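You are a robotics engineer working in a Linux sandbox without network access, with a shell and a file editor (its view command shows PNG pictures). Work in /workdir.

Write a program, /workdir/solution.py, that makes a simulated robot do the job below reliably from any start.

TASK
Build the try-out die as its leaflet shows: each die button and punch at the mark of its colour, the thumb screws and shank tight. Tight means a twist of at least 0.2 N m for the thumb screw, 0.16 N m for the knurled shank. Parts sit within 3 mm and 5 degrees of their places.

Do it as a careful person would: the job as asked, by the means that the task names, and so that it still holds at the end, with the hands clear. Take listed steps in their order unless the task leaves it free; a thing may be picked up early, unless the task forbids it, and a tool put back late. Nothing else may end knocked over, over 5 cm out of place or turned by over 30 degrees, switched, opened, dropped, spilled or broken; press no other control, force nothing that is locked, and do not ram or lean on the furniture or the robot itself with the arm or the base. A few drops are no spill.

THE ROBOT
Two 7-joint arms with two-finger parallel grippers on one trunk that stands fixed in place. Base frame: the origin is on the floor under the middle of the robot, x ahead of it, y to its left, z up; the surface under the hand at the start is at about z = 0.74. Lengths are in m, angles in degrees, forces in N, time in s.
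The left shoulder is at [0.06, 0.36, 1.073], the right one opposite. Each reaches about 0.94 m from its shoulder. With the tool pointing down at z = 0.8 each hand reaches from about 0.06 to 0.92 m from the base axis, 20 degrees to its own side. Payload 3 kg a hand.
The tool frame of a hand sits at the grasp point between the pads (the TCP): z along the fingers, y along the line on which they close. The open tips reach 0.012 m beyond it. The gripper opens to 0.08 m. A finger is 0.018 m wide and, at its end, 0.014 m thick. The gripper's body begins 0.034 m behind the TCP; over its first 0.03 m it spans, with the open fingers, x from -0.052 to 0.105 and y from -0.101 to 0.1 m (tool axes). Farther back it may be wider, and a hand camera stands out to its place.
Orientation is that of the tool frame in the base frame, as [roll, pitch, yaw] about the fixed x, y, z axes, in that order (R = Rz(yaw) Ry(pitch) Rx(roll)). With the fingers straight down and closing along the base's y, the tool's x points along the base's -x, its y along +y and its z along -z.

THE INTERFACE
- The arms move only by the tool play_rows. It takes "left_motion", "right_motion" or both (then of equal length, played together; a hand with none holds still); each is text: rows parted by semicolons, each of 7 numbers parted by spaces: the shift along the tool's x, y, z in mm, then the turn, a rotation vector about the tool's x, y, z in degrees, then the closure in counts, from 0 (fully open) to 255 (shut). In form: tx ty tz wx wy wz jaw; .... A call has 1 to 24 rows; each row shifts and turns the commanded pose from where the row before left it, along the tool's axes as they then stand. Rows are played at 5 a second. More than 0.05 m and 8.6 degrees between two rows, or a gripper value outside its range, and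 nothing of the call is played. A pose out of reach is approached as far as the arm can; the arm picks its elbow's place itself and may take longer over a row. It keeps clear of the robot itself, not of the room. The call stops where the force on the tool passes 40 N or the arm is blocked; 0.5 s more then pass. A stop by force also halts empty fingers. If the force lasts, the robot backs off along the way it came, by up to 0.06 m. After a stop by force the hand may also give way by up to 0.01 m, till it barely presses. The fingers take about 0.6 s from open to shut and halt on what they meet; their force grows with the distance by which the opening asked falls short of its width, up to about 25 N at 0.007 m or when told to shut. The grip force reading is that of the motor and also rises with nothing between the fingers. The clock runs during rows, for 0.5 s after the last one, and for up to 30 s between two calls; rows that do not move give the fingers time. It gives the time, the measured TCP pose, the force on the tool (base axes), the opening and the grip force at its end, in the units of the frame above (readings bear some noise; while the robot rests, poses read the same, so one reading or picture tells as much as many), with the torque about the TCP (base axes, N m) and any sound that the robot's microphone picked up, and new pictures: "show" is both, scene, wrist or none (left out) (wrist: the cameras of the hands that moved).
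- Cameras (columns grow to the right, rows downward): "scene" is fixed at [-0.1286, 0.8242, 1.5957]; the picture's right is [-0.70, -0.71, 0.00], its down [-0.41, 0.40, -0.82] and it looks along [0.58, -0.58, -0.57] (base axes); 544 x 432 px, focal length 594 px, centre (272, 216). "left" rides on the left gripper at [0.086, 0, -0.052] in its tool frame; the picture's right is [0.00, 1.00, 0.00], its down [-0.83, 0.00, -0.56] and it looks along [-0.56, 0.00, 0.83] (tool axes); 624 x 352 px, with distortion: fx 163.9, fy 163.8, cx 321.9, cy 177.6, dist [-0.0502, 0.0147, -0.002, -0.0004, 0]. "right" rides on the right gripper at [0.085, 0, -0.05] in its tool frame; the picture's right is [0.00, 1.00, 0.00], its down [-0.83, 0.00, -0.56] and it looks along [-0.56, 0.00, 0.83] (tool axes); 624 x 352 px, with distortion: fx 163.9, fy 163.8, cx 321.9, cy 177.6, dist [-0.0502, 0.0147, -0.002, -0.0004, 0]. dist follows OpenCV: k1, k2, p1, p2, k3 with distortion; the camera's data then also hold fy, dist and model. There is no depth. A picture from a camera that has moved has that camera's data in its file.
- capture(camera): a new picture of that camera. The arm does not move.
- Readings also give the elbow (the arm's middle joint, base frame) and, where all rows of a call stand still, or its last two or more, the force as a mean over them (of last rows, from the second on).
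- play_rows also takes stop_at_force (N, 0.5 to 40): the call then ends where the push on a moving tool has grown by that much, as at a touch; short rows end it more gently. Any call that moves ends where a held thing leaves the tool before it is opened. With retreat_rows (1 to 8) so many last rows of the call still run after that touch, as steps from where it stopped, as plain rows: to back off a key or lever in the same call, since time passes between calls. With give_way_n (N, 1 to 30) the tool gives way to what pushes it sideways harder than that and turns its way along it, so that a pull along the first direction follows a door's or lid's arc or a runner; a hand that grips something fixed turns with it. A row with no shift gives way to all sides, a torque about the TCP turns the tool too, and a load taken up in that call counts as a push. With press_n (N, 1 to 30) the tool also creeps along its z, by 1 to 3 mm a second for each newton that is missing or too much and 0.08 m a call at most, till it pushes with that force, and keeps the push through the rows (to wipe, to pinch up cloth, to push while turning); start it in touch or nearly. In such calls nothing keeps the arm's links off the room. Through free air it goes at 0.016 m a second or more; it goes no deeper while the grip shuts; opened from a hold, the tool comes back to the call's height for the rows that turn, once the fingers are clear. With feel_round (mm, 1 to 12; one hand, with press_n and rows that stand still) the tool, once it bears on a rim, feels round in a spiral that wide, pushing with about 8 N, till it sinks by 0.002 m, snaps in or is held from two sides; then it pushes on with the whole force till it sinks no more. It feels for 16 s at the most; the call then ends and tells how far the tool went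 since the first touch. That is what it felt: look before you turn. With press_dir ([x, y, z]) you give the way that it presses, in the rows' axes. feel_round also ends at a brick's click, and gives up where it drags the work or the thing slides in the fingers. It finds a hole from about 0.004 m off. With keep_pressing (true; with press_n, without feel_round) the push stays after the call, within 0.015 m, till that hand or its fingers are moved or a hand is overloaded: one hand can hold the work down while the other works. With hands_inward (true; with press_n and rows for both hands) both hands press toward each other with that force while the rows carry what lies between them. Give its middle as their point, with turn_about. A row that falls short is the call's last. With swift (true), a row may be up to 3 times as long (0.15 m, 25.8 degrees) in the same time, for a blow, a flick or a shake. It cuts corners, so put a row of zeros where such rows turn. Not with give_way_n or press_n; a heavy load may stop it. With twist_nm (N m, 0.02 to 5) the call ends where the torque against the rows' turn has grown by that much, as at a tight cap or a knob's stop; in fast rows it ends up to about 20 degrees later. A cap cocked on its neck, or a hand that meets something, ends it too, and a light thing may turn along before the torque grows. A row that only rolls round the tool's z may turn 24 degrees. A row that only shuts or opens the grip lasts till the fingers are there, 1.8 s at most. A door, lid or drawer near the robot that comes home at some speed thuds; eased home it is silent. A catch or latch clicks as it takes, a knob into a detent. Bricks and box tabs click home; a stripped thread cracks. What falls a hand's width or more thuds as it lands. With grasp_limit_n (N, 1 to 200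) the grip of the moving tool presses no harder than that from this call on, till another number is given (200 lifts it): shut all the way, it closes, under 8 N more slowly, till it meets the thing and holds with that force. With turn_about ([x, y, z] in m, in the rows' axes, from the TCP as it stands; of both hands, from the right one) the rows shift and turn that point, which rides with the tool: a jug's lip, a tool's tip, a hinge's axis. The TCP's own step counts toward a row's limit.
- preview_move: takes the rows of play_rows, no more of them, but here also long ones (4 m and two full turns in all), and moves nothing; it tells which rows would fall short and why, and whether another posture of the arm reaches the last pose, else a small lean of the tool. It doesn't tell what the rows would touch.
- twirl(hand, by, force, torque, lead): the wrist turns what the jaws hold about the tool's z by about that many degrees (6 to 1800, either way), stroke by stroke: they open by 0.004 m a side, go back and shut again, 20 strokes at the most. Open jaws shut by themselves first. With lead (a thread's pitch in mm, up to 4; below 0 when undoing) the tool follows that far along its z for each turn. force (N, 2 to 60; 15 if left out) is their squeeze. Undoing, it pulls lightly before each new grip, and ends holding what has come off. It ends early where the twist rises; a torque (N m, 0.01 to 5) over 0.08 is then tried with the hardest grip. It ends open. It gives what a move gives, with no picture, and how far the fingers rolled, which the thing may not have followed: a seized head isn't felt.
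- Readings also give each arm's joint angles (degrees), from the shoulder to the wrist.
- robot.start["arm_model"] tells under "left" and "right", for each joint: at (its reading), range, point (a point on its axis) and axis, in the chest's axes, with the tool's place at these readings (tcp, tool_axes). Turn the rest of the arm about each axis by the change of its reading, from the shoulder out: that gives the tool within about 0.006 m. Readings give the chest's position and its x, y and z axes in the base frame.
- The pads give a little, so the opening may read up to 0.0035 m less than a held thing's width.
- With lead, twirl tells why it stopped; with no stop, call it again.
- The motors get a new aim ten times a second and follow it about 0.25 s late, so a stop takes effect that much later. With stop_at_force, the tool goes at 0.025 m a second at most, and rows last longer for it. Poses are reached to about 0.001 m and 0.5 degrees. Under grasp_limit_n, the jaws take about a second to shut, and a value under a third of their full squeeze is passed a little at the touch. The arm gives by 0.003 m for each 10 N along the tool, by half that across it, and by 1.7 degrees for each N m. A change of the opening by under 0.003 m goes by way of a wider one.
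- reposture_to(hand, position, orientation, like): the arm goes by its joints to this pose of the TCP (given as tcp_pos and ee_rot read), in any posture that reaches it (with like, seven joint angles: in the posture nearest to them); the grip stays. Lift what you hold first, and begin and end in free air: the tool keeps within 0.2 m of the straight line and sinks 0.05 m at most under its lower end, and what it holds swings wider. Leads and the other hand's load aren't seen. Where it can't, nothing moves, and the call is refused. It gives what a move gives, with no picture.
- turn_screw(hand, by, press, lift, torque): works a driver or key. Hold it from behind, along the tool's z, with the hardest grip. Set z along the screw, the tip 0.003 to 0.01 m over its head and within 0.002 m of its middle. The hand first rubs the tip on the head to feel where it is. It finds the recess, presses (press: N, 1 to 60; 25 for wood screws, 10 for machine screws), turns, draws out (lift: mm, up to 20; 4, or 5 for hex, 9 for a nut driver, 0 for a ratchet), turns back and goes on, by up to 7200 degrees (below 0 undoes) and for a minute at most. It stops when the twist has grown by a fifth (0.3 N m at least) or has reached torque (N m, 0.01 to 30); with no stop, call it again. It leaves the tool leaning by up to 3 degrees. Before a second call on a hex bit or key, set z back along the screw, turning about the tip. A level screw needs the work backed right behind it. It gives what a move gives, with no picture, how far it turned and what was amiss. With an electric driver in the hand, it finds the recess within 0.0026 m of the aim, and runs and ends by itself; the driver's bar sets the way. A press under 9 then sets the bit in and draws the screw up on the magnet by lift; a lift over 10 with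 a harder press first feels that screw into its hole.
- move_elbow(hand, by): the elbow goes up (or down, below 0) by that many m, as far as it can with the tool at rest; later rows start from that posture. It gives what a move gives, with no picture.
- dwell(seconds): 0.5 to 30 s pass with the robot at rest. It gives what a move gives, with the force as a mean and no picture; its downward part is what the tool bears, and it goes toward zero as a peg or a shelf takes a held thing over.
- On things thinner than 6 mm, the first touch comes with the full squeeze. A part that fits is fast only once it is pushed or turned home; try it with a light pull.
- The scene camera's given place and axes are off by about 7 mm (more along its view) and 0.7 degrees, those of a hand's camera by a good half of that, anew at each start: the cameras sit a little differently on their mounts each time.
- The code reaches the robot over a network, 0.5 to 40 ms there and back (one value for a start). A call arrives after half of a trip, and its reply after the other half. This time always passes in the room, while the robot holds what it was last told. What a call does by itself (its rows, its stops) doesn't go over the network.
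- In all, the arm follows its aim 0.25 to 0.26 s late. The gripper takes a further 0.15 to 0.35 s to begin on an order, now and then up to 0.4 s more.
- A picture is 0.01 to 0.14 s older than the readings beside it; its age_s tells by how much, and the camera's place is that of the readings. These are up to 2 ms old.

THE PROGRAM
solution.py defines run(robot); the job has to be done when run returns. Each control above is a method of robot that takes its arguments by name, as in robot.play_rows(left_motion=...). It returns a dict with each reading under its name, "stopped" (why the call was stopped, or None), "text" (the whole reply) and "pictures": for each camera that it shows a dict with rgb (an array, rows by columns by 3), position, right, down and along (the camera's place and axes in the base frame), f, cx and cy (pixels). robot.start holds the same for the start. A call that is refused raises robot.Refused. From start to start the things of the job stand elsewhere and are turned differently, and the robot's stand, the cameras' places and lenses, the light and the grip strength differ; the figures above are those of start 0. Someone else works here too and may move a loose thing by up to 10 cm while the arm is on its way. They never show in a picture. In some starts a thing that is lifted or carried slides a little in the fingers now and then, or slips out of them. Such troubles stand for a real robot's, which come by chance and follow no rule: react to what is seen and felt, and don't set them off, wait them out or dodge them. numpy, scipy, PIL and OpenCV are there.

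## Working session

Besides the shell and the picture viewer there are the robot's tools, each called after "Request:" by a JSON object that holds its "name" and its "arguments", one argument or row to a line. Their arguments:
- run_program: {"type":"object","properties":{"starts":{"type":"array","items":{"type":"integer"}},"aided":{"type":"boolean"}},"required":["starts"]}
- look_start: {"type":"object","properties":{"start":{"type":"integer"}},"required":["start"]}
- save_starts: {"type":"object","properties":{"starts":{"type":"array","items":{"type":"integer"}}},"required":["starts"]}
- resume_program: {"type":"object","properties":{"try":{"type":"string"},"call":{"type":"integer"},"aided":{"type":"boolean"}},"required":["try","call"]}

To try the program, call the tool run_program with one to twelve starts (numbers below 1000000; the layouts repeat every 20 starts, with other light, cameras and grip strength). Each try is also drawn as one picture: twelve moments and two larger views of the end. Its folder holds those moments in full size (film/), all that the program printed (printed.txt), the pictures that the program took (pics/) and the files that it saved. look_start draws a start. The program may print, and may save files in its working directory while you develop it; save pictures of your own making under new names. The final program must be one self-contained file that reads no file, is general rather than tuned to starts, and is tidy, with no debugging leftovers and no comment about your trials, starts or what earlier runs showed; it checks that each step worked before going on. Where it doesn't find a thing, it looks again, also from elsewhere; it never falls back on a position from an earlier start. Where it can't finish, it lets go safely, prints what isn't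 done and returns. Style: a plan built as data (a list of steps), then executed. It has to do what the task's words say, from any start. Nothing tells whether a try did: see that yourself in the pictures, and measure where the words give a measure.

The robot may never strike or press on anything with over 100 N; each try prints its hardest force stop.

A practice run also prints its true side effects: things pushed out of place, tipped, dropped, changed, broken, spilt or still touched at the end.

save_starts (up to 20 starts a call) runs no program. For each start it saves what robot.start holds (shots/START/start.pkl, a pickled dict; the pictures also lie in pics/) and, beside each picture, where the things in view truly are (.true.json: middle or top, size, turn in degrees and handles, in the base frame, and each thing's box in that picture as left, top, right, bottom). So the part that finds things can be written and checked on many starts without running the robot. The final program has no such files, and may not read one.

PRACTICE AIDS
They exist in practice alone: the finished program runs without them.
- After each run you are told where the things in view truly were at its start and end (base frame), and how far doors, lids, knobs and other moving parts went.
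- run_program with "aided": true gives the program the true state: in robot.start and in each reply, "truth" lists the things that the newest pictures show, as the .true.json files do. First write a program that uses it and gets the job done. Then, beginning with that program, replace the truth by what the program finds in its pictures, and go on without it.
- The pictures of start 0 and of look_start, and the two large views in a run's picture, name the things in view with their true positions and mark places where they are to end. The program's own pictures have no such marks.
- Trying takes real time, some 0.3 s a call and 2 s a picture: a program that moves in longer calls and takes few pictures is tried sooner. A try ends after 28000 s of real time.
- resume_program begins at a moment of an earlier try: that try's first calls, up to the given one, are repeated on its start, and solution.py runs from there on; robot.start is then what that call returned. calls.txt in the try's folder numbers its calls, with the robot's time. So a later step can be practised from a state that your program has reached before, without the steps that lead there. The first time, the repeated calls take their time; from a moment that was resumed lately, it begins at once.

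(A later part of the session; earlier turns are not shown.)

```bash
cd /workdir && wc -l src/*.py && cat src/70_job.py
```

```text
   280 src/10_geometry.py
    95 src/20_things.py
   308 src/30_vision.py
   134 src/40_arm.py
   224 src/50_scene.py
   423 src/60_planning.py
   412 src/70_job.py
   314 src/90_network.py
  2190 total


# ------------------------------------------------------------------ the job

@dataclasses.dataclass(frozen=True)
class Seat:
    """Where a part belongs, in mm on the part that carries it."""

    kind: Kind
    carrier: Kind
    x: float
    z: float
    slide: float  # how far it goes down from where it first engages
    fall: float   # how much of that it may go by itself
    thread: float = 0  # how far it is then screwed in

    def pose(self, scene):
        return next(body.pose for body in scene.die if body.kind is self.carrier) @ frame((self.x * MM, 0, self.z * MM))

    def target(self, scene):
        return Target.at(Body(self.kind, self.pose(scene)), self.slide * MM, self.fall * MM)

    def holds(self, part, scene):
        """Whether that part sits here, the right way round."""
        poses = self.target(scene).poses
        off = part.middle - apply(poses[0], part.shape.middle)
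        off[2] -= np.clip(off[2], -self.thread * MM, 0)
        turned, tilted = (min(angle_between(part.pose[:3, axis], pose[:3, axis]) for pose in poses) for axis in (0, 2))
        return norm(off) < 2.8 * MM and (tilted < 10 if self.kind.is_round else max(turned, tilted) < 3)


class Job:
    """The robot at work. Each step checks its outcome and raises Trouble where that is not right."""

    def __init__(self, robot):
        self.robot, self.arms = robot, [Arm(robot, "left"), Arm(robot, "right")]
        self.scene = None
        self.glances = []   # the first views, in which the bench is sought
        self.fitted = {}    # the part in each seat
        self.sought = 0     # how many parts were still missing after the last search
        self.origin = None  # where the part in the hand came from

    # moving

    def travel(self, arm, target):
        """Brings a hand to a pose through free air, once the other one is out of the way."""
        if target is not arm.rest:
            self.rest([other for other in self.arms if other is not arm])
            if abs(arm.joints[2]) > 75 and not arm.load:
                with contextlib.suppress(Trouble):
                    self.rest([arm])
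                if arm.pose[2, 3] > arm.rest[2, 3] - 0.08:
                    arm.untwist()
        arm.move(*route(arm, target, self.scene), pace=0.012 if arm.load else 0.03)
        if arm.stopped:
            raise Trouble(arm.stopped)
        arm.raise_elbow()
        arm.settle(target, 4 * MM)
        if mismatch(arm.pose, target) > 8 * MM:
            raise Trouble(f"the {arm.name} hand fell short")

    def rest(self, arms=None):
        for arm in arms or self.arms:
            if not arm.at_rest:
                self.travel(arm, arm.rest)

    def back_off(self, arm):
        """Lifts a hand out from among the things, by the way that keeps it clearest of them."""
        directions = UP, -arm.pose[:3, 2], UP - arm.pose[:3, 2], UP - self.scene.bench.pose[:3, 0]
        shifts = [0 * UP] + [unit(direction) * run for run in (0.02, 0.04, 0.07, 0.11) for direction in directions]
        ways = [np.array([arm.pose, *along_lines([arm.pose, shifted(arm.pose, shift)], 8 * MM, 8)]) for shift in shifts]
        bodies = self.scene.bodies()
        costs = [np.minimum(crowding(hand(arm.width), way, bodies, True)[1:], 15).sum() / 3 + 20 * norm(shift)
                 for way, shift in zip(ways, shifts)]
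        costs += trouble_at(arm, hand(OPEN, 2.5) + hand(arm.width, 2.5), np.array([way[-1] for way in ways]), bodies)
        if np.argmin(costs) and not arm.at_rest:
            arm.play(ways[np.argmin(costs)][1:])

    # looking

    def look_from(self, stations):
        """A view from each of these places over the bench, with the camera turned by the angle given with it."""
        bench, views = self.scene.bench.pose, []
        for arm, (place, yaw) in itertools.product(self.arms, stations):
            eye = apply(bench, place)
            if arm is min(self.arms, key=lambda arm: arm.distance(eye)):
                poses = np.array([frame(eye, bench[:3, :3]) @ turn("z", angle) for angle in (yaw, -yaw, 0)])
                poses = np.concatenate([poses, shifted(poses, UP * 0.04)]) @ DOWN @ frame(-arm.camera.mount[:3, 3])
                for pose in poses[trouble_at(arm, hand(OPEN, 2.5), poses, self.scene.bodies()) < 3][:1]:
                    arm.grip(OPEN)
                    self.travel(arm, pose)
                    views.append(arm.look())
        return views

    def overview(self, scatter=0.0):
        """Views of the whole bench, from over its front edge and from over its middle."""
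        shift = DICE.uniform(-scatter, scatter, 3) * (0.5, 1, 0.2)
        front = [(shift + (-0.21, y, 0.21), yaw) for y, yaw in zip(np.arange(-0.5, 0.51, 0.2), itertools.cycle((-25, 25)))]
        middle = [(shift + (0, y, 0.23), -90 if y > 0.05 else 90) for y in np.arange(0.58, -0.5, -0.145)]
        return self.look_from(front + middle)

    def look_at(self, place, count=3):
        """Close views of a place, each from another side."""
        arm, views = min(self.arms, key=lambda arm: max(arm.distance(place), 0.7) + 0.08 * arm.at_rest), []
        arm.grip(OPEN)
        for _ in range(count):
            self.travel(arm, viewpoint(arm, place, self.scene, views))
            views.append(arm.look())
        return views

    def survey(self):
        """Finds the bench roughly, then from nearer to its ends, and then all that is on it."""
        for arm in self.arms:
            if self.glances and not self.scene:
                arm.move(nudged(arm.pose, step_between(arm.pose, arm.rest) / 3), stop_at_force=10)
        self.glances += [arm.look() for arm in self.arms]
        self.scene = Scene(self.glances)
        self.scene = Scene(self.glances + self.look_from([((-0.25, y, 0.3), 0) for y in (0.35, -0.35)]))
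        views = self.overview()
        self.scene.find_fixtures(views)
        self.scene.find_parts(views)

    def inspect(self, kind, near):
        """The loose part of this kind that is nearest to a place, just seen close up, and the views of it."""
        scene = self.scene
        for _ in range(4):
            self.sought = min(self.sought, scene.missing)
            if scene.missing > self.sought or all(part.kind is not kind for part in scene.loose):
                views = self.overview(0.07)
                scene.find_die(views)
                scene.find_parts(views)
                self.sought = scene.missing
            known = [part for part in scene.loose if part.kind is kind]
            if not known:
                break
            expected = min(known, key=lambda part: norm(part.middle - near))
            views = self.look_at(expected.sight)
            if scene.die[0].distance(expected.middle) < 0.1 and norm((expected.middle - scene.die[0].middle)[:2]) < 0.11:
                scene.find_die(views)
            scene.find_parts(views, expected.middle, 0.12)
            for part in sorted(scene.loose, key=lambda part: norm(part.middle - expected.middle)):
                if part.kind is kind and part not in known and norm(part.middle - expected.middle) < 0.04:
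                    return part, views
            scene.loose = [part for part in scene.loose if part is not expected]
        raise Trouble(f"no {kind.name} is to be seen")

    # handling

    def take(self, part, views, transfer):
        """Grips a part, after a last look at it, and lifts it."""
        arm, scene = transfer.arm, self.scene
        arm.grip(transfer.opening)
        self.travel(arm, shifted(transfer.grasp, transfer.way_in[-1]))
        view, before = arm.look(), part.middle
        if likeness(part, [Backdrop(view, scene.bodies(but=[part]))]) < -0.05:
            raise Trouble(f"the {part.kind.name} is no longer where it was")
        align([([part], freedom(1, 1))], [*views, view, view], scene.bodies(), (2, 1.5))
        grasp = shifted(transfer.grasp, part.middle - before)
        way = [shifted(grasp, shift) for shift in transfer.way_in]
        arm.settle(way[-1], 1.2 * MM)
        arm.snags.append(grasp)
        arm.move(*way[-2::-1], grasp, pace=5 * MM, stop_at_force=8)
        if not arm.stopped:
            arm.settle(grasp, 0.8 * MM)
        if mismatch(arm.pose, grasp) > 3 * MM:
            raise Trouble(f"something is in the way of the fingers at the {part.kind.name}")
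        arm.grip(0)
        if not -3.5 * MM < arm.width - transfer.width < 2 * MM:
            arm.grip(transfer.opening)
            raise Trouble(f"the fingers did not close on the {part.kind.name}")
        offset = (inverse(arm.pose) @ grasp)[:3, 3] * (1, 0, 1)
        arm.load = Body(part.kind, shifted(transfer.hold, offset))
        self.origin = Target.at(part, transfer.way_out[-1][2] - 0.015, 5 * MM)
        scene.loose.remove(part)
        arm.move(*(shifted(grasp, shift) for shift in transfer.way_out), pace=4 * MM)
        if arm.stopped:
            raise Trouble(arm.stopped)
        arm.snags.pop()
        self.check_load(arm)

    def check_load(self, arm):
        """Looks whether the part has slid in the fingers, and if so how it sits now. Gives the view."""
        view, seen = arm.look(), arm.held
        lock_on([seen], freedom(1, 0.2, 1, 0.3, 2, 0.2, arm.pose[:3, :3]), [view], [],
                [shifted(seen.pose, arm.pose[:3, 0] * run * MM) for run in (-12, -8, -4, 4, 8, 12)])
        ends = [seen.shape.low * UP, seen.shape.high * UP] if seen.kind.is_round else [seen.shape.low, seen.shape.high]
        if norm(apply(seen.pose, ends) - apply(arm.held.pose, ends)).max() > 2.5 * MM:
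            arm.load.pose = inverse(arm.pose) @ seen.pose
        return view

    def lower(self, arm, goal, slide, fall):
        """Lowers the held part to a pose, feeling round where it stays on a rim. Tells whether it got there."""
        tool = shifted(goal @ inverse(arm.load.pose), UP * fall)
        arm.settle(shifted(tool, UP * (slide - fall + 3 * MM)))
        aim, searches = tool, 0
        while searches < 3:
            height = arm.pose[2, 3]
            arm.move(shifted(aim, UP * (tool[2, 3] - aim[2, 3] - 0.5 * MM)), pace=2 * MM, give_way_n=2, stop_at_force=10)
            if arm.pose[2, 3] < tool[2, 3] + 2 * MM:
                return True
            if not slide:
                break
            if arm.pose[2, 3] > height - MM:
                searches += 1
                arm.play([arm.pose] * 5, press_n=8, feel_round=4, press_dir=(-arm.pose[2, :3]).tolist())
            aim = arm.pose
        return False

    def let_go(self, arm, goal):
        """Opens the fingers a little and lifts them off the part, which is then expected at that pose."""
        part, arm.load = arm.held, None
        arm.grip(min(arm.width + 10 * MM, OPEN))
        self.scene.loose.append(part)
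        self.back_off(arm)
        part.pose = goal

    def put(self, arm, place):
        """Brings the held part to a seat or to another target, and lets it go there."""
        scene, name, on_die = self.scene, arm.load.kind.name, isinstance(place, Seat)
        for _ in range(4):
            target = place.target(scene) if on_die else place
            cost, index, fall = plan_release(arm, arm.load.pose, arm.width, target, scene.bodies())
            if cost >= BLOCKED:
                raise Trouble(f"there is no room to put the {name} down as it is held")
            above = shifted(target.poses[index], UP * (target.slide + 0.015))
            self.travel(arm, above @ inverse(arm.load.pose))
            view = self.check_load(arm)
            if on_die:
                scene.confirm_die(view, arm.held)
                target = place.target(scene)
            if mismatch(above, arm.held.pose) < 8 * MM:
                if self.lower(arm, target.poses[index], target.slide, fall) or not target.slide:
                    return self.let_go(arm, target.poses[index])
                arm.move(shifted(arm.pose, UP * (view.tool - arm.pose)[2, 3]), pace=4 * MM, give_way_n=2)
        raise Trouble(f"the {name} does not go in")

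    def push(self, part, transfer):
        """Pushes a part along with the shut fingers."""
        arm, start, (shift,) = transfer.arm, transfer.grasp, transfer.way_out
        arm.grip(0)
        self.travel(arm, shifted(start, transfer.way_in[-1]))
        arm.settle(start, 1.2 * MM)
        if not arm.stopped:
            arm.move(shifted(start, shift), shifted(start, shift - unit(shift) * 4 * MM), pace=3 * MM, stop_at_force=15)
            part.pose = shifted(part.pose, (arm.pose - start)[:3, 3] * (1, 1, 0))
        self.back_off(arm)

    def advance(self, part, views, seat=None, waiting=()):
        """Takes a part to its seat, else to an open place, else pushes it free; or first puts aside what is in the way.

        waiting: the parts that this one is in the way of.
        """
        scene = self.scene
        goals = [(0, seat.target(scene))] if seat else []
        goals += [(7, target) for target in resting_places(part, scene, waiting)]
        others = [other for other in scene.loose if other not in (part, *waiting) and len(waiting) < 2]
        tidied = scene.bodies(but=[part, *others]) + [Body(other.kind, other.pose, movable=True) for other in others]
        for plan, aim, bodies in (plan_best, goals, scene.bodies(but=[part])), (plan_best, goals, tidied), (plan_push, scene, tidied):
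            transfer = plan(self.arms, part, aim, bodies)
            if transfer.cost >= BLOCKED:
                continue
            for other in in_the_way(transfer, others) if bodies is tidied else []:
                return self.advance(*self.inspect(other.kind, other.middle), waiting=(part, *waiting))
            if not transfer.target:
                return self.push(part, transfer)
            if bodies is not tidied:
                self.take(part, views, transfer)
                return self.put(transfer.arm, seat if seat and transfer.target is goals[0][1] else transfer.target)
        raise Trouble(f"the {part.kind.name} can neither be gripped nor pushed free")

    # the steps

    def draw_shoe(self):
        """Draws the shoe by its posts to where the hands that bring the parts reach it well."""
        scene, shoe = self.scene, self.scene.die[0]
        for _ in range(3):
            if not (drag := plan_drag(self.arms, scene)):
                return
            post, shift = drag
            grasps, bodies = shifted(SPINS @ DOWN, apply(shoe.pose, post + UP * 0.085)), scene.bodies(but=[shoe])
            costs = np.array([trouble_at(arm, hand(0.03, 2), grasps, bodies)
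                              + trouble_at(arm, hand(0.03, 2), shifted(grasps, shift), bodies)
                              + np.abs(grasps[:, :3, 0] @ unit(shift)) + norm(grasps[:, :3, 0] - arm.pose[:3, 0]) / 5
                              for arm in self.arms])
            if costs.min() >= BLOCKED:
                return
            arm, grasp = self.arms[costs.min(1).argmin()], grasps[costs.min(0).argmin()]
            self.travel(arm, shifted(grasp, UP * 0.05))
            scene.find_die([arm.look()])
            top = apply(shoe.pose, post + UP * 0.085)
            if norm(top - grasp[:3, 3]) < 5 * MM:
                arm.grip(0.03)
                arm.move(frame(top, grasp[:3, :3]), pace=5 * MM, stop_at_force=10)
                arm.grip(0)
                if arm.width > 8 * MM:
                    for by in UP * 7 * MM, shift / 2, shift / 2, -UP * 6 * MM:
                        if not arm.stopped:
                            arm.move(shifted(arm.pose, by), pace=5 * MM)
                    shoe.pose = shifted(shoe.pose, (arm.pose[:3, 3] - top) * (1, 1, 0))
                arm.grip(0.03)
                arm.move(shifted(arm.pose, UP * 0.06), pace=0.01)
            scene.find_die(self.look_at(shoe.sight))

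    def fit(self, seat):
        """Goes on till a part is seen to sit in its seat."""
        scene = self.scene
        for _ in range(8):
            part, views = self.inspect(seat.kind, seat.pose(scene)[:3, 3])
            if not seat.holds(part, scene):
                self.advance(part, views, seat)
                part = scene.loose[-1]
                if part.kind is not seat.kind or not seat.holds(part, scene):
                    continue
                views = self.look_at(part.sight)
                scene.find_die(views)
                part.pose = seat.pose(scene) @ turn("z", heading((inverse(seat.pose(scene)) @ part.pose)[:, 0]))
                if not scene.went_down(part, views):
                    continue
            scene.loose.remove(part)
            scene.die.append(part)
            part.pose = frame((*part.middle[:2], seat.pose(scene)[2, 3])) @ turn("z", heading(part.pose[:, 0]))
            self.fitted[seat] = part
            return
        raise Trouble(f"the {seat.kind.name} does not come to sit in its place")

    def tighten(self, seat, lead, torque):
        """Twirls a threaded part in till it resists with that torque, and looks whether it is down."""
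        scene, part = self.scene, self.fitted[seat]
        top = np.r_[seat.pose(scene)[:2, 3], part.hull[:, 2].max()]
        grasps = shifted(SPINS @ DOWN, top + UP * (1 if part.kind is SCREW else -3) * MM)
        costs = np.array([trouble_at(arm, hand(0.036), grasps, scene.bodies()) + 10 * arm.distance(top)
                          + np.abs(arm.linkage.solve(grasps)[0][:, 6] + 45) / 60 for arm in self.arms])
        arm, grasp = self.arms[costs.min(1).argmin()], grasps[costs.min(0).argmin()]
        self.travel(arm, shifted(grasp, UP * 0.03))
        arm.grip(0.036)
        arm.settle(grasp)
        for _ in range(5):
            if not arm.stopped:
                arm.read(self.robot.twirl(hand=arm.name, by=1080, force=15, torque=torque, lead=lead))
        resists = "torque asked" in (arm.stopped or "")
        self.back_off(arm)
        views = self.look_at(top)
        scene.find_die(views)
        before, part.pose = part.pose, shifted(seat.pose(scene), -UP * seat.thread * MM)
        if not resists or not scene.went_down(part, views):
            lock_on([part], freedom(0.5, 0.5, 3), views, scene.bodies(), [before])
            raise Trouble(f"the {part.kind.name} is not tight")

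    def recover(self):
        """Puts down what a hand still holds, gets the hands clear and looks where the die stands."""
        calm = contextlib.suppress(Trouble, self.robot.Refused)
        for arm in self.arms:
            for target in [self.origin, *resting_places(arm.held, self.scene)] if arm.load else []:
                with calm:
                    if arm.load and not arm.is_shut:
                        self.put(arm, target)
            with calm:
                if arm.load and not arm.is_shut:
                    arm.move(shifted(arm.pose, UP * (BENCH_Z - arm.pose[2, 3])), pace=4 * MM, stop_at_force=8)
            with calm:
                if arm.load:
                    self.let_go(arm, shifted(arm.held.pose, UP * (BENCH_Z + 0.02 - arm.held.middle[2])))
                elif self.scene:
                    self.back_off(arm)
        with calm:
            if self.scene and self.scene.die:
                self.scene.find_die(self.look_at(self.scene.die[0].sight, 2))

    def attempt(self, step):
        for _ in range(5):
            try:
                step.action(self, *step.arguments)
                return True
            except (Trouble, self.robot.Refused) as trouble:
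                print(f"{step.name}: {trouble}")
                self.recover()
        return False


Step = collections.namedtuple("Step", "name action arguments", defaults=[()])

SCREW_SEATS = [Seat(SCREW, TOP_PLATE, x, -2, 18, 6, 6) for x in SCREW_HOLES]
SHANK_SEAT = Seat(SHANK, TOP_PLATE, 0, 19, 7, 1, 3)
SEATS = [
    *(Seat(kind, SHOE, x, 14, 8, 4) for kind, x in zip(BUTTONS, STATIONS)),
    *(Seat(COLLAR, SHOE, x, 22, 82, 48) for x in POSTS),
    Seat(GUIDE_PLATE, SHOE, 0, 38, 66, 12),
    *(Seat(SPRING, SHOE, x, 48, 56, 20) for x in POSTS),
    Seat(PUNCH_PLATE, SHOE, 0, 78, 26, 2),
    *(Seat(kind, GUIDE_PLATE, x, 1.5, 51, 8) for kind, x in zip(PUNCHES, STATIONS)),
    Seat(TOP_PLATE, PUNCH_PLATE, 0, 12, 8, 2),
    *SCREW_SEATS,
]
PLAN = [
    Step("find the parts", Job.survey),
    Step("bring the die shoe within reach", Job.draw_shoe),
    *(Step(f"fit the {seat.kind.name}", Job.fit, (seat,)) for seat in SEATS),
    *(Step("tighten the thumb screw", Job.tighten, (seat, 1.0, 0.3)) for seat in SCREW_SEATS),
    Step("fit the knurled shank", Job.fit, (SHANK_SEAT,)),
    Step("tighten the knurled shank", Job.tighten, (SHANK_SEAT, 1.25, 0.25)),
    Step("take the hands away", Job.rest),
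]


def run(robot):
    job = Job(robot)
    for index, step in enumerate(PLAN):
        if not job.attempt(step):
            print("Not done: " + "; ".join(step.name for step in PLAN[index:-1]))
            job.attempt(PLAN[-1])
            return
    print("The die is built.")
```

```bash
cd /workdir && cat src/60_planning.py
```

```text
# ------------------------------------------------------------------ choosing grips, views and ways

BLOCKED = 100.0  # the cost of what cannot be done
DICE = np.random.default_rng(0)
SPINS = np.array([turn("z", angle) for angle in range(0, 360, 15)])


def cheapest(costs, further_costs):
    """The least total cost and its index. The further costs are dear to work out, so only those that matter are."""
    order, best = np.argsort(costs), (BLOCKED, 0)
    for first in range(0, len(order), 48):
        indices = order[first:first + 48]
        if costs[indices[0]] >= min(best[0] - 0.1, BLOCKED):
            break
        best = min(best, *zip(costs[indices] + further_costs(indices), indices))
    return best


def hand(opening, caution=1.0, closing=0.0):
    """The pieces of a hand in the tool's frame, each with the room that it wants."""
    jaws = fingers(round(opening / MM), round(closing / MM))
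    return [(Body(jaws, np.eye(4)), 5 * MM * caution), (Body(PALM, np.eye(4)), 10 * MM * caution)]


def crowding(pieces, poses, bodies, leaving=False):
    """For each pose: what it costs that the pieces which ride on it come near the bodies.

    When leaving, nothing is too near that is no nearer than at the first pose.
    """
    costs = np.zeros(len(poses))
    for body, (piece, room) in itertools.product(bodies, pieces):
        free = costs < BLOCKED
        if not free.any():
            break
        gaps = body.gaps(piece.shape, poses[free] @ piece.pose, room)
        least = min(room / 8, 1.25 * MM, gaps[0] - MM / 2 if leaving else room)
        costs[free] += 3 * (1 - np.maximum(gaps, 0) / room) ** 2 + (5 if body.movable else BLOCKED) * (gaps < least)
    return costs


def strain(arm, poses, bodies):
    """For each tool pose: what it costs that a joint comes near its limit, or the wrist or forearm near the bodies."""
    joints, slack = arm.linkage.solve(poses)
    _, pivots, axes = arm.linkage.forward(joints)
    elbow, wrist, across = pivots[:, 3], pivots[:, 5], 0.06 * axes[:, 5]
    balls = np.stack([wrist + share * (elbow - wrist) + side * across for share in (0, 0.3, 0.6) for side in (-1, 1)], 1)
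    gaps = np.min([body.distance(balls, 0.1).min(1) for body in bodies], 0) - 0.06
    return (3 * np.maximum(1 - slack / 25, 0) ** 2 + 3 * (1 - gaps / 0.04) ** 2 + BLOCKED * ((slack < 4) | (gaps < 0)))


def trouble_at(arm, pieces, poses, bodies, leaving=False):
    costs = crowding(pieces, poses, bodies, leaving)
    if np.any(costs < BLOCKED):
        costs[costs < BLOCKED] += strain(arm, poses[costs < BLOCKED], bodies)
    return costs


def trouble_along(arm, pieces, poses, shifts, bodies):
    """For each pose: the worst trouble at any of these shifts from it."""
    costs = np.zeros(len(poses))
    for shift in shifts:
        free = costs < BLOCKED
        costs[free] = np.maximum(costs[free], trouble_at(arm, pieces, shifted(poses[free], shift), bodies))
    return costs


def lean_cost(poses):
    lean = np.degrees(np.arccos(np.clip(-poses[:, 2, 2], -1, 1)))
    return lean / 40 + BLOCKED * (lean > 95)


def route(arm, target, scene):
    """Knots for a clear way to a pose, with the wrist turning the way round that it can go."""
    start, bodies = arm.pose, scene.bodies()
    shares = np.linspace(0, 1, 7)[:, None]
    tools = arm.linkage.forward(arm.joints + shares * (arm.linkage.solve([target])[0] - arm.joints))[0]
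    tools[0], tools[-1] = start, target
    if np.degrees(norm(step_between(tools[3], nudged(start, step_between(start, target) / 2))[3:])) < 25:
        tools = [nudged(start, step_between(start, target) * share) for share in shares]
    pieces = hand(max(arm.width, arm.opening), 2.5) + ([(arm.load, 12 * MM)] if arm.load else [])
    options, inward, direct = [], scene.bench.pose[:3, 0], np.array([start[:3, 3], target[:3, 3]])
    depths, level = np.maximum(scene.from_front_edge(direct), 0), direct * (1, 1, 0) + UP * direct[:, 2].max()
    usual = [ends + np.outer(np.clip(depths, *lane) - depths, inward)
             for lane in ((0, 1), (0, 0.17), (0, 0.08), (0.12, 1))
             for ends in [direct] + [level + UP * rise for rise in (0, 0.02, 0.045, 0.07, 0.1, 0.15)]]
    swerves = DICE.uniform((-0.25, -0.12, 0), (0.04, 0.12, 0.2), (150, 2, 3)) @ scene.bench.pose[:3, :3].T
    for extra, ends in [(0, ends) for ends in usual] + [(12, direct + swerve) for swerve in swerves]:
        cost = extra + 5 * norm(np.diff([direct[0], *ends, direct[1]], axis=0)).sum()
        if arm.load:
            cost += 10 * (ends[:, 2].mean() - BENCH_Z)
            cost += 300 * norm(ends[1] - ends[0]) * np.maximum(0.12 - scene.from_front_edge(ends), 0).mean()
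        if all(abs(cost - option[0]) > 1e-6 for option in options):
            knots = [frame(place, tool[:3, :3]) for place, tool in zip(ends[0] + shares * (ends[1] - ends[0]), tools)]
            options.append((cost, knots + [target]))
    best = BLOCKED, None
    for cost, knots in sorted(options, key=lambda option: option[0]):
        if cost < best[0]:
            troubles = trouble_at(arm, pieces, np.array([start, *along_lines([start, *knots], 0.012, 6)]), bodies, True)
            troubles = np.maximum(troubles[2:-1] - min(troubles[0], troubles[-1], 3), 0)
            best = min(best, (cost + troubles.max(initial=0) + troubles.sum() / 10, knots), key=lambda option: option[0])
    if best[1] is None:
        raise Trouble(f"the {arm.name} hand finds no clear way")
    return best[1]


def viewpoint(arm, place, scene, earlier):
    """A tool pose from which the camera sees a place close up, and from another side than in the earlier views."""
    offsets = lattice((-0.03, 0.02, 0.07), (-0.07, 0, 0.07), (0.05, 0.07, 0.09, 0.115, 0.15, 0.2)).reshape(-1, 3)
    turns = np.concatenate([SPINS @ DOWN @ turn("y", lean) for lean in (0, -25, 25)])
    poses = shifted(turns[:, None] @ np.array([frame(-offset) for offset in offsets]), place).reshape(-1, 4, 4)
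    eye = arm.camera.mount[:3, 3]
    sights, bodies = apply(poses, [eye])[:, 0] - place, scene.bodies()
    costs = norm(sights) / 0.04 + 2 * lean_cost(poses) + norm(poses[:, :3, 0] - arm.pose[:3, 0])
    costs += DICE.uniform(0, 0.5, len(poses))
    costs += 4 * np.tile(fingers(round(arm.opening / MM)).shape.hit(eye, offsets - eye, 12 * MM) < 1, len(turns))
    for body in bodies:
        if body.distance(place) > 3 * MM:
            costs += 4 * (body.hit(place, unit(sights), 2 * MM) < norm(sights))
    for view in earlier:
        costs += 6 * np.maximum(1 - norm(unit(sights) - unit(view.eye - place)) / 0.7, 0)
    bodies.insert(0, Body(CLUTTER, scene.bench.pose))
    cost, index = cheapest(costs, lambda indices: trouble_at(arm, hand(arm.opening, 3), poses[indices], bodies))
    if cost >= BLOCKED:
        raise Trouble(f"the {arm.name} hand finds no place to look from")
    return poses[index]


@functools.cache
def holds(kind):
    """The ways to hold a part: its poses in the tool's frame, the widths between the pads, and the costs."""
    shape, found = kind.shape, []
    layers = shape.rounds[:, 2:] * (1, 1, 2) if kind.is_round else [(*shape.boxes[0, 2], shape.size[1])]
    pitches, depths = range(-170, 181, 10) if kind.is_round else range(-30, 31, 10), np.array([0, 3, 5, 7, 8.5, 10]) * MM
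    for height, pitch, depth in itertools.product(np.array(kind.grips) * MM, pitches, depths):
        low, high, width = next(layer for layer in layers if layer[0] < height < layer[1])
        pose = frame(UP * depth) @ turn("y", pitch) @ DOWN @ frame(-UP * height)
        x, _, z = apply(pose, lattice(np.linspace(-3, 3, 7) * MM, [0], spread(low, high, MM / 2)).reshape(-1, 3)).T
        on_pad = (np.abs(x) < 9 * MM) & (z > -7 * MM) & (z < 12 * MM)
        share, hull = on_pad.mean() * max((high - low) / (13 * MM), 1), apply(pose, shape.hull)
        if (share > 0.28 and PALM.shape.distance(hull).min() > 3 * MM
                and fingers(round(width / MM) + 1).shape.distance(hull).min() > 0):
            shallowness = 6 * max(1 - share, 0) + 200 * max(z[on_pad].min() + 2 * MM, 0)
            found.append((pose, width, shallowness + 30 * abs(shape.high[2] - 6 * MM - height) * kind.is_round))
    if kind.is_round:
        for aside, depth, end in itertools.product((-6, 0, 6), (3, 6, 8.5, 10, 11.5), (-90, 90)):
            pose = frame((aside * MM, 0, depth * MM)) @ DOWN @ turn("x", end) @ frame(-shape.middle)
            found.append((pose, shape.size[2], 3 + (depth + abs(aside)) / 4))
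    if len(shape.marks):
        found += [(pose @ turn("z", 180), width, cost) for pose, width, cost in found]
    return [np.array(column) for column in zip(*found)]


def likenesses(kind):
    """The turns that leave a part as it was."""
    turns = SPINS if kind.is_round else SPINS[:1] if len(kind.shape.marks) else SPINS[::12]
    over = frame(kind.shape.middle) @ turn("y", 180) @ frame(-kind.shape.middle)
    return np.concatenate([turns, over @ turns]) if kind.ends_alike else turns


@dataclasses.dataclass
class Target:
    """Where a part may be put: its poses, what each costs, how far it slides in and how far it may be let fall."""

    poses: np.ndarray
    costs: np.ndarray
    slide: float = 0.0
    fall: float = 0.0

    @classmethod
    def at(cls, part, slide, fall):
        poses = part.pose @ likenesses(part.kind)
        return cls(poses, np.zeros(len(poses)), slide, fall)


def plan_release(arm, hold, width, target, bodies):
    """The cheapest way to put down what is held so: the cost, which pose, and how far above it is let go."""
    falls = np.unique(np.linspace(0, target.fall, 5 + int(target.fall / 0.012)))
    tools = target.poses @ inverse(hold)
    poses = np.concatenate([shifted(tools, UP * fall) for fall in falls])
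    costs = np.add.outer(2 * falls / (target.fall + 5 * MM), target.costs + lean_cost(tools)).ravel()
    pieces = hand(width + 10 * MM, 1, 9 * MM)

    def further_costs(indices):
        totals = trouble_at(arm, pieces, poses[indices], bodies)
        free = totals < BLOCKED
        totals[free] += trouble_at(arm, pieces, shifted(tools[indices[free] % len(tools)], UP * (target.slide + 0.025)), bodies)
        return totals

    cost, index = cheapest(costs, further_costs)
    return cost, index % len(tools), falls[index // len(tools)]


def sweep(pose, shifts):
    """Poses on the way from a pose through these shifts from it."""
    return np.array([pose, *along_lines([pose, *(shifted(pose, shift) for shift in shifts)], 6 * MM, 8)])


def ways_in_and_out(arm, grasp, load, opening, bodies):
    """The cost, and the shifts from a grasp by which the open hand comes and by which it leaves with the part.

    The way is straight up where that is clear, else out from under what is over it.
    """
    resting = Body(load.kind, grasp @ load.pose)
    gaps = {body: body.gaps(resting.shape, resting.pose[None], 0.02)[0] for body in bodies}
    near = [body for body in bodies if gaps[body] < 0.02]
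    heights = np.arange(0.03, 0.1, 0.01)
    lifted = crowding([(load, 10 * MM)], np.array([shifted(grasp, UP * height) for height in heights]), near)
    rise = UP * heights[np.argmin(lifted + 20 * heights)]
    directions = (turn("z", heading(grasp[:3, 1])) @ SPINS[::3])[:, :3, 0]
    sideways = [UP * 5 * MM + direction * run for run in (0.015, 0.035, 0.06) for direction in directions]
    for cost, way_out in [(0, [rise])] + [(1 + 20 * norm(side), [UP * 5 * MM, side, side + rise]) for side in sideways]:
        poses = sweep(grasp, way_out)
        poses[:, 2, 3] = np.maximum(poses[:, 2, 3], grasp[2, 3] + 4 * MM)
        if (all(body.movable or body.gaps(load.shape, poses @ load.pose, MM).min() > min(gaps[body], 0) - 1.5 * MM
                for body in bodies) and crowding(hand(opening), poses, bodies).max() < BLOCKED):
            for way_in in [rise], way_out:
                if crowding(hand(opening), sweep(grasp, way_in), [resting, *bodies]).max() < BLOCKED:
                    return cost + trouble_at(arm, hand(opening), poses[-1:], bodies)[0], way_in, way_out
    return BLOCKED, [], []


@dataclasses.dataclass
class Transfer:
    """How a part is to be taken up and where it is to go; with no target, how it is to be pushed."""

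    cost: float = BLOCKED
    arm: Arm = None
    grasp: np.ndarray = None  # the tool's pose
    hold: np.ndarray = None   # the part's pose in the tool's frame
    width: float = 0.0
    opening: float = 0.0
    way_in: list = None       # shifts from the grasp, the nearest first
    way_out: list = None
    target: Target = None


def grasps_of(part):
    """The tool poses in which a part can be gripped where it is, which hold each one gives, and the costs."""
    turns, (poses, _, costs) = likenesses(part.kind), holds(part.kind)
    if part.kind.is_round and 3 < part.tilt < 177:
        turns = turn("z", heading(part.pose[2])) @ np.concatenate([turns, turns @ turn("z", 7.5)])
    grasps = (part.pose @ turns[:, None] @ inverse(poses)).reshape(-1, 4, 4)
    ways, slopes = np.arange(len(grasps)) % len(poses), np.abs(grasps[:, 2, 1])
    return grasps, ways, costs[ways] + lean_cost(grasps) + 6 * slopes + BLOCKED * (slopes > 0.6)


def plan_transfer(arms, part, target, bodies):
    """The cheapest way to take a part from where it is to a target."""
    (poses, widths, _), (grasps, ways, costs), best = holds(part.kind), grasps_of(part), Transfer()
    for snag in (snag for arm in arms for snag in arm.snags):
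        costs += 8 * np.maximum(1 - norm(((grasps - snag) * (0.5, 0.5, 0.5, 20)).reshape(-1, 16)), 0)
    least = np.array([np.min(target.costs + lean_cost(target.poses @ inverse(hold))) for hold in poses])
    release_cost = functools.cache(lambda arm, way: plan_release(arm, poses[way], widths[way], target, bodies)[0])
    lifts_tried = 0

    def worth_trying():
        """The cost under which an option may still win; the longer the search, the more it has to promise."""
        effort = release_cost.cache_info().currsize / 25 * (best.cost < BLOCKED) + (lifts_tried / 30) ** 3
        return best.cost - 0.3 - effort

    order = np.argsort(costs + least[ways])
    arms = [arm for arm in arms if max(arm.distance(part.middle), arm.distance(target.poses[:, :3, 3]).min()) < 0.92]
    for indices, arm in itertools.product(np.split(order, range(200, len(order), 200)), arms):
        indices = indices[costs[indices] + least[ways[indices]] < worth_trying()]
        options = []
        for width, (closing, extra) in itertools.product(np.unique(widths[ways[indices]]), ((14 * MM, 0), (7 * MM, 0.8))):
            some = indices[widths[ways[indices]] == width]
            totals = costs[some] + extra + trouble_at(arm, hand(width + closing, 1, closing), grasps[some], bodies)
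            options += zip(totals, some, itertools.repeat(width + closing))
        for cost, index, opening in sorted(options):
            way = ways[index]
            if cost + least[way] < worth_trying() and cost + release_cost(arm, way) < best.cost - 0.1:
                lifts_tried += 1
                lift_cost, *paths = ways_in_and_out(arm, grasps[index], Body(part.kind, poses[way]), opening, bodies)
                if (total := cost + release_cost(arm, way) + lift_cost) < best.cost:
                    best = Transfer(total, arm, grasps[index], poses[way], widths[way], opening, *paths, target)
    return best


def plan_best(arms, part, goals, bodies):
    """The cheapest transfer to one of several targets, each given with what it costs in itself."""
    best = Transfer()
    for extra, target in goals:
        if extra + 3 < best.cost:
            transfer = plan_transfer(arms, part, target, bodies)
            best = min(best, dataclasses.replace(transfer, cost=transfer.cost + extra), key=lambda option: option.cost)
    return best


def in_the_way(transfer, parts):
    """Those of the parts that the hand would meet in a transfer."""
    poses = np.concatenate([sweep(transfer.grasp, shifts) for shifts in (transfer.way_in, transfer.way_out)])
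    pieces = hand(transfer.opening, 1, transfer.opening - transfer.width)
    return [part for part in parts if crowding(pieces, poses, [part]).max() > 2.5]


def resting_places(part, scene, avoid=()):
    """Targets at which a part can be put down in the open, well away from the parts to avoid."""
    kind, tray, bodies = part.kind, scene.fixtures[0], scene.bodies(but=[part])
    on_tray = lattice(spread(-85, 85, 20), spread(-105, 105, 20), [12]).reshape(-1, 3)
    spots = np.vstack([scene.grid(0.02, [0]).reshape(-1, 3), apply(tray.pose, np.vstack([on_tray, TRAY_TOPS]) * MM)])
    inside, height = scene.from_edges(spots), spots[:, 2] - BENCH_Z

    def room(above):
        """How far each spot is from the nearest thing that rises by more than this over it."""
        nearest = np.full(len(spots), 0.12)
        for body in bodies:
            for point in body.hull:
                nearest = np.where(point[2] > spots[:, 2] + above, np.minimum(nearest, norm((spots - point)[:, :2])), nearest)
            nearest[body.distance(spots + UP * above) < 0] = 0
        return nearest

    foot_room, away = room(3 * MM), norm((spots - part.middle)[:, :2])
    costs = 40 * np.maximum(0.06 - foot_room, 0) + 30 * (0.12 - room(0.04)) + DICE.uniform(0, 0.5, len(spots))
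    costs += 2 * norm(spots - scene.die[0].middle) + 2 * away
    costs += BLOCKED * ((foot_room < kind.shape.reach + 5 * MM) | (away < 0.02))
    costs += sum(60 * np.maximum(0.14 - norm(spots - other.middle), 0) for other in avoid)

    def target(way, extra, groups):
        chosen = [index for group in groups for index in np.argsort(costs + BLOCKED * ~group)[:3] if group[index]]
        base = shifted(way, -apply(way, kind.shape.middle) * (1, 1, 0) - UP * apply(way, kind.shape.hull)[:, 2].min())
        turns = SPINS @ base if way[2, 2] > 0.9 else (SPINS[::2, None] @ base @ SPINS[::6]).reshape(-1, 4, 4)
        rolls_off = 3 * np.abs(turns[:, :3, 2] @ scene.bench.pose[:3, 1])
        return Target(np.concatenate([shifted(turns, spots[index]) for index in chosen]),
                      np.add.outer(costs[chosen] + extra, rolls_off).ravel())

    if kind.stands:
        yield target(np.eye(4), 0, [(inside > 0.06) & (height < 0.02), (inside > 0.025) & (inside < 0.06), height > 0.02])
    else:
        holes, depth = HOLDERS[kind is SCREW]
        empty = [place for place in apply(tray.pose, np.array(holes) * MM)
                 if all(norm((other.middle - place)[:2]) > 0.02 for other in scene.loose)]
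        if empty:
            poses = np.concatenate([shifted(SPINS, place) for place in empty])
            nearness = sum(10 * np.maximum(0.14 - norm(poses[:, :3, 3] - other.middle), 0) for other in avoid)
            yield Target(poses, np.ones(len(poses)) + nearness, depth * MM, 12 * MM)
    if kind.is_round:
        yield target(turn("y", 90), 4, [(inside > 0.05) & (scene.from_front_edge(spots) < 0.15) & (height < 0.02)])


def awkwardness(part, shifts, bodies):
    """For each shift of a part: how hard it would then be to grip from above."""
    grasps, ways, costs = grasps_of(part)
    widths = holds(part.kind)[1][ways]
    handy = (costs < BLOCKED) & (lean_cost(grasps) < 0.6) & (np.abs(grasps[:, 2, 1]) < 0.1)
    handy &= apply(grasps, fingers(20).shape.hull[::5])[..., 2].min(1) > part.hull[:, 2].min() + 1.5 * MM
    crown = apply(shifts, part.hull[::4] * (1, 1, 0) + UP * (part.hull[:, 2].min() + 0.045))
    outcomes = 14 - 100 * np.min([body.distance(crown, 0.08) for body in bodies if body.kind is not BENCH], 0).mean(1)
    for width in np.unique(widths[handy]):
        some = grasps[handy & (widths == width)]
        some = some[np.argsort(DICE.uniform(0, 6 * MM, len(some)) - some[:, 2, 3])[:12]]
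        tried = crowding(hand(width + 8 * MM, 2), (shifts[:, None] @ some).reshape(-1, 4, 4), bodies)
        outcomes = np.minimum(outcomes, tried.reshape(len(shifts), -1).min(1) + 100 * (width - widths[handy].min()))
    return outcomes


def plan_push(arms, part, scene, bodies):
    """The cheapest way to push a part, with the shut fingers, to where it is easier to grip."""
    (foot, top), runs, best = np.sort(part.hull[:, 2])[[0, -1]], np.arange(0.015, 0.15, 0.015), Transfer()
    lengthwise = turn("z", heading(part.pose[:3, 2 * part.kind.is_round]))
    turns = np.concatenate([lengthwise @ SPINS @ DOWN @ turn("y", lean) for lean in (0, -22, 22, -38, 38)])
    levels = foot + 3 * MM, max(top - 8 * MM, foot + 4 * MM)
    tools, levels, offsets = map(np.array, zip(*itertools.product(turns @ frame(-UP * 12 * MM), levels, (0, -0.4, 0.4))))
    tips = apply(tools, fingers(0).shape.hull[fingers(0).shape.hull[:, 2] > 0])
    tools[:, :3, 3] += part.middle * (1, 1, 0) + np.outer(levels - tips[..., 2].min(1), UP)
    for way, across in (lengthwise @ SPINS[::1 if part.kind.is_round else 12])[:, :3, :2].transpose(0, 2, 1):
        shifts, breadth = np.array([frame(way * run) for run in runs]), np.ptp(part.hull @ across)
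        clear = [body.gaps(part.shape, shifts @ shifted(part.pose, UP * 3 * MM), MM) > 0 for body in bodies]
        clear.append(scene.from_edges(part.middle + shifts[:, :3, 3]) > min(scene.from_edges(part.middle) - 5 * MM, 0.05))
        if not len(shifts := shifts[np.cumprod(np.all(clear, 0)) > 0]):
            continue
        outcomes = awkwardness(part, shifts, bodies) + 8 * runs[:len(shifts)]
        faced = np.abs((part.hull - part.middle) @ across - breadth * offsets[:, None]) < 12 * MM
        backs = np.min(np.where(faced, (part.hull - part.middle) @ way, -part.shape.size.min() / 2), 1)
        starts = tools.copy()
        starts[:, :3, 3] += np.outer(backs - np.max(tips @ way, 1) - 4 * MM, way) + np.outer(breadth * offsets, across)
        costs = lean_cost(starts) + 4 * np.abs(starts[:, :3, 0] @ way * (starts[:, :3, 1] @ way)) + 100 * (levels - foot)
        costs += 2 * abs(way @ lengthwise[:3, 1]) + DICE.uniform(0, 1)
        costs += (offsets != 0) * (3 if part.kind.is_round and breadth > 0.03 else BLOCKED)
        costs[costs < BLOCKED] += crowding(hand(0), starts[costs < BLOCKED], [part])
        for arm, choice in itertools.product(arms, {np.argmin(outcomes), np.argmax(outcomes < 6), 0}):
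            shift = way * (runs[choice] + 4 * MM)
            if outcomes[choice] + costs.min() < best.cost and arm.distance(part.middle) < 0.9:
                cost, index = cheapest(costs + outcomes[choice], lambda indices: trouble_along(
                    arm, hand(0), starts[indices], (*np.linspace(0 * shift, shift, 5), UP * 0.04), bodies))
                if cost < best.cost:
                    best = Transfer(cost, arm, starts[index], way_in=[UP * 0.04], way_out=[shift])
    return best


def plan_drag(arms, scene):
    """The post by which the shoe is best drawn, and the shift; None where it stands well enough."""
    shoe, others = scene.die[0], scene.bodies(but=[scene.bench, *scene.die])
    posts = np.outer(POSTS, (MM, 0, 0))

    def stretch(arm, points):
        return (np.maximum(arm.distance(points) - 0.68, 0) / 0.05) ** 2

    def unhandiness(poses):
        tops = apply(poses, posts)
        reach = [np.min([stretch(arm, part.middle) + stretch(arm, tops if part.kind.is_round else poses[:, None, :3, 3]).max(1)
                         for arm in arms], 0) for part in scene.loose]
        aside = (np.maximum(np.abs(scene.from_front_edge(tops) - 0.12).max(1) - 0.025, 0) / 0.025) ** 2
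        rooms = [0.11 if body in scene.loose and (body.tilt > 10 or not body.kind.is_round) else 0.05 for body in others]
        crowded = [((room - body.gaps(SHOE.shape, poses, room)) / 0.035) ** 2 for body, room in zip(others, rooms)]
        return np.mean(reach, 0) + aside + np.sum(crowded, 0)

    best = unhandiness(shoe.pose[None])[0] - 0.6, None
    least_gaps = [body.gaps(SHOE.shape, shoe.pose[None], 0.016)[0] - MM for body in others]
    for post, spin in itertools.product(posts, SPINS):
        poses, stride = [shoe.pose], spin[:3, 0] * 0.015
        for _ in range(10):
            lever, top = poses[-1][:3, :3] @ post, apply(poses[-1], post)
            swivel = np.degrees(np.cross(lever, stride)[2] / (lever @ lever + SHOE_DRAG_RADIUS ** 2))
            poses.append(frame(top + stride) @ turn("z", swivel) @ frame(-top) @ poses[-1])
        poses = np.array(poses[1:])
        clear = [body.gaps(SHOE.shape, poses, 0.016) > gap for body, gap in zip(others, least_gaps)]
        clear.append(apply(inverse(scene.bench.pose) @ poses, SHOE.shape.hull)[..., 0].min(1) > BENCH.shape.low[0] - 5 * MM)
        for count, cost in enumerate(unhandiness(poses)[np.cumprod(np.all(clear, 0)) > 0], 1):
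            best = min(best, (cost + 0.06 * count, (post, stride * count)), key=lambda option: option[0])
    return best[1]
```

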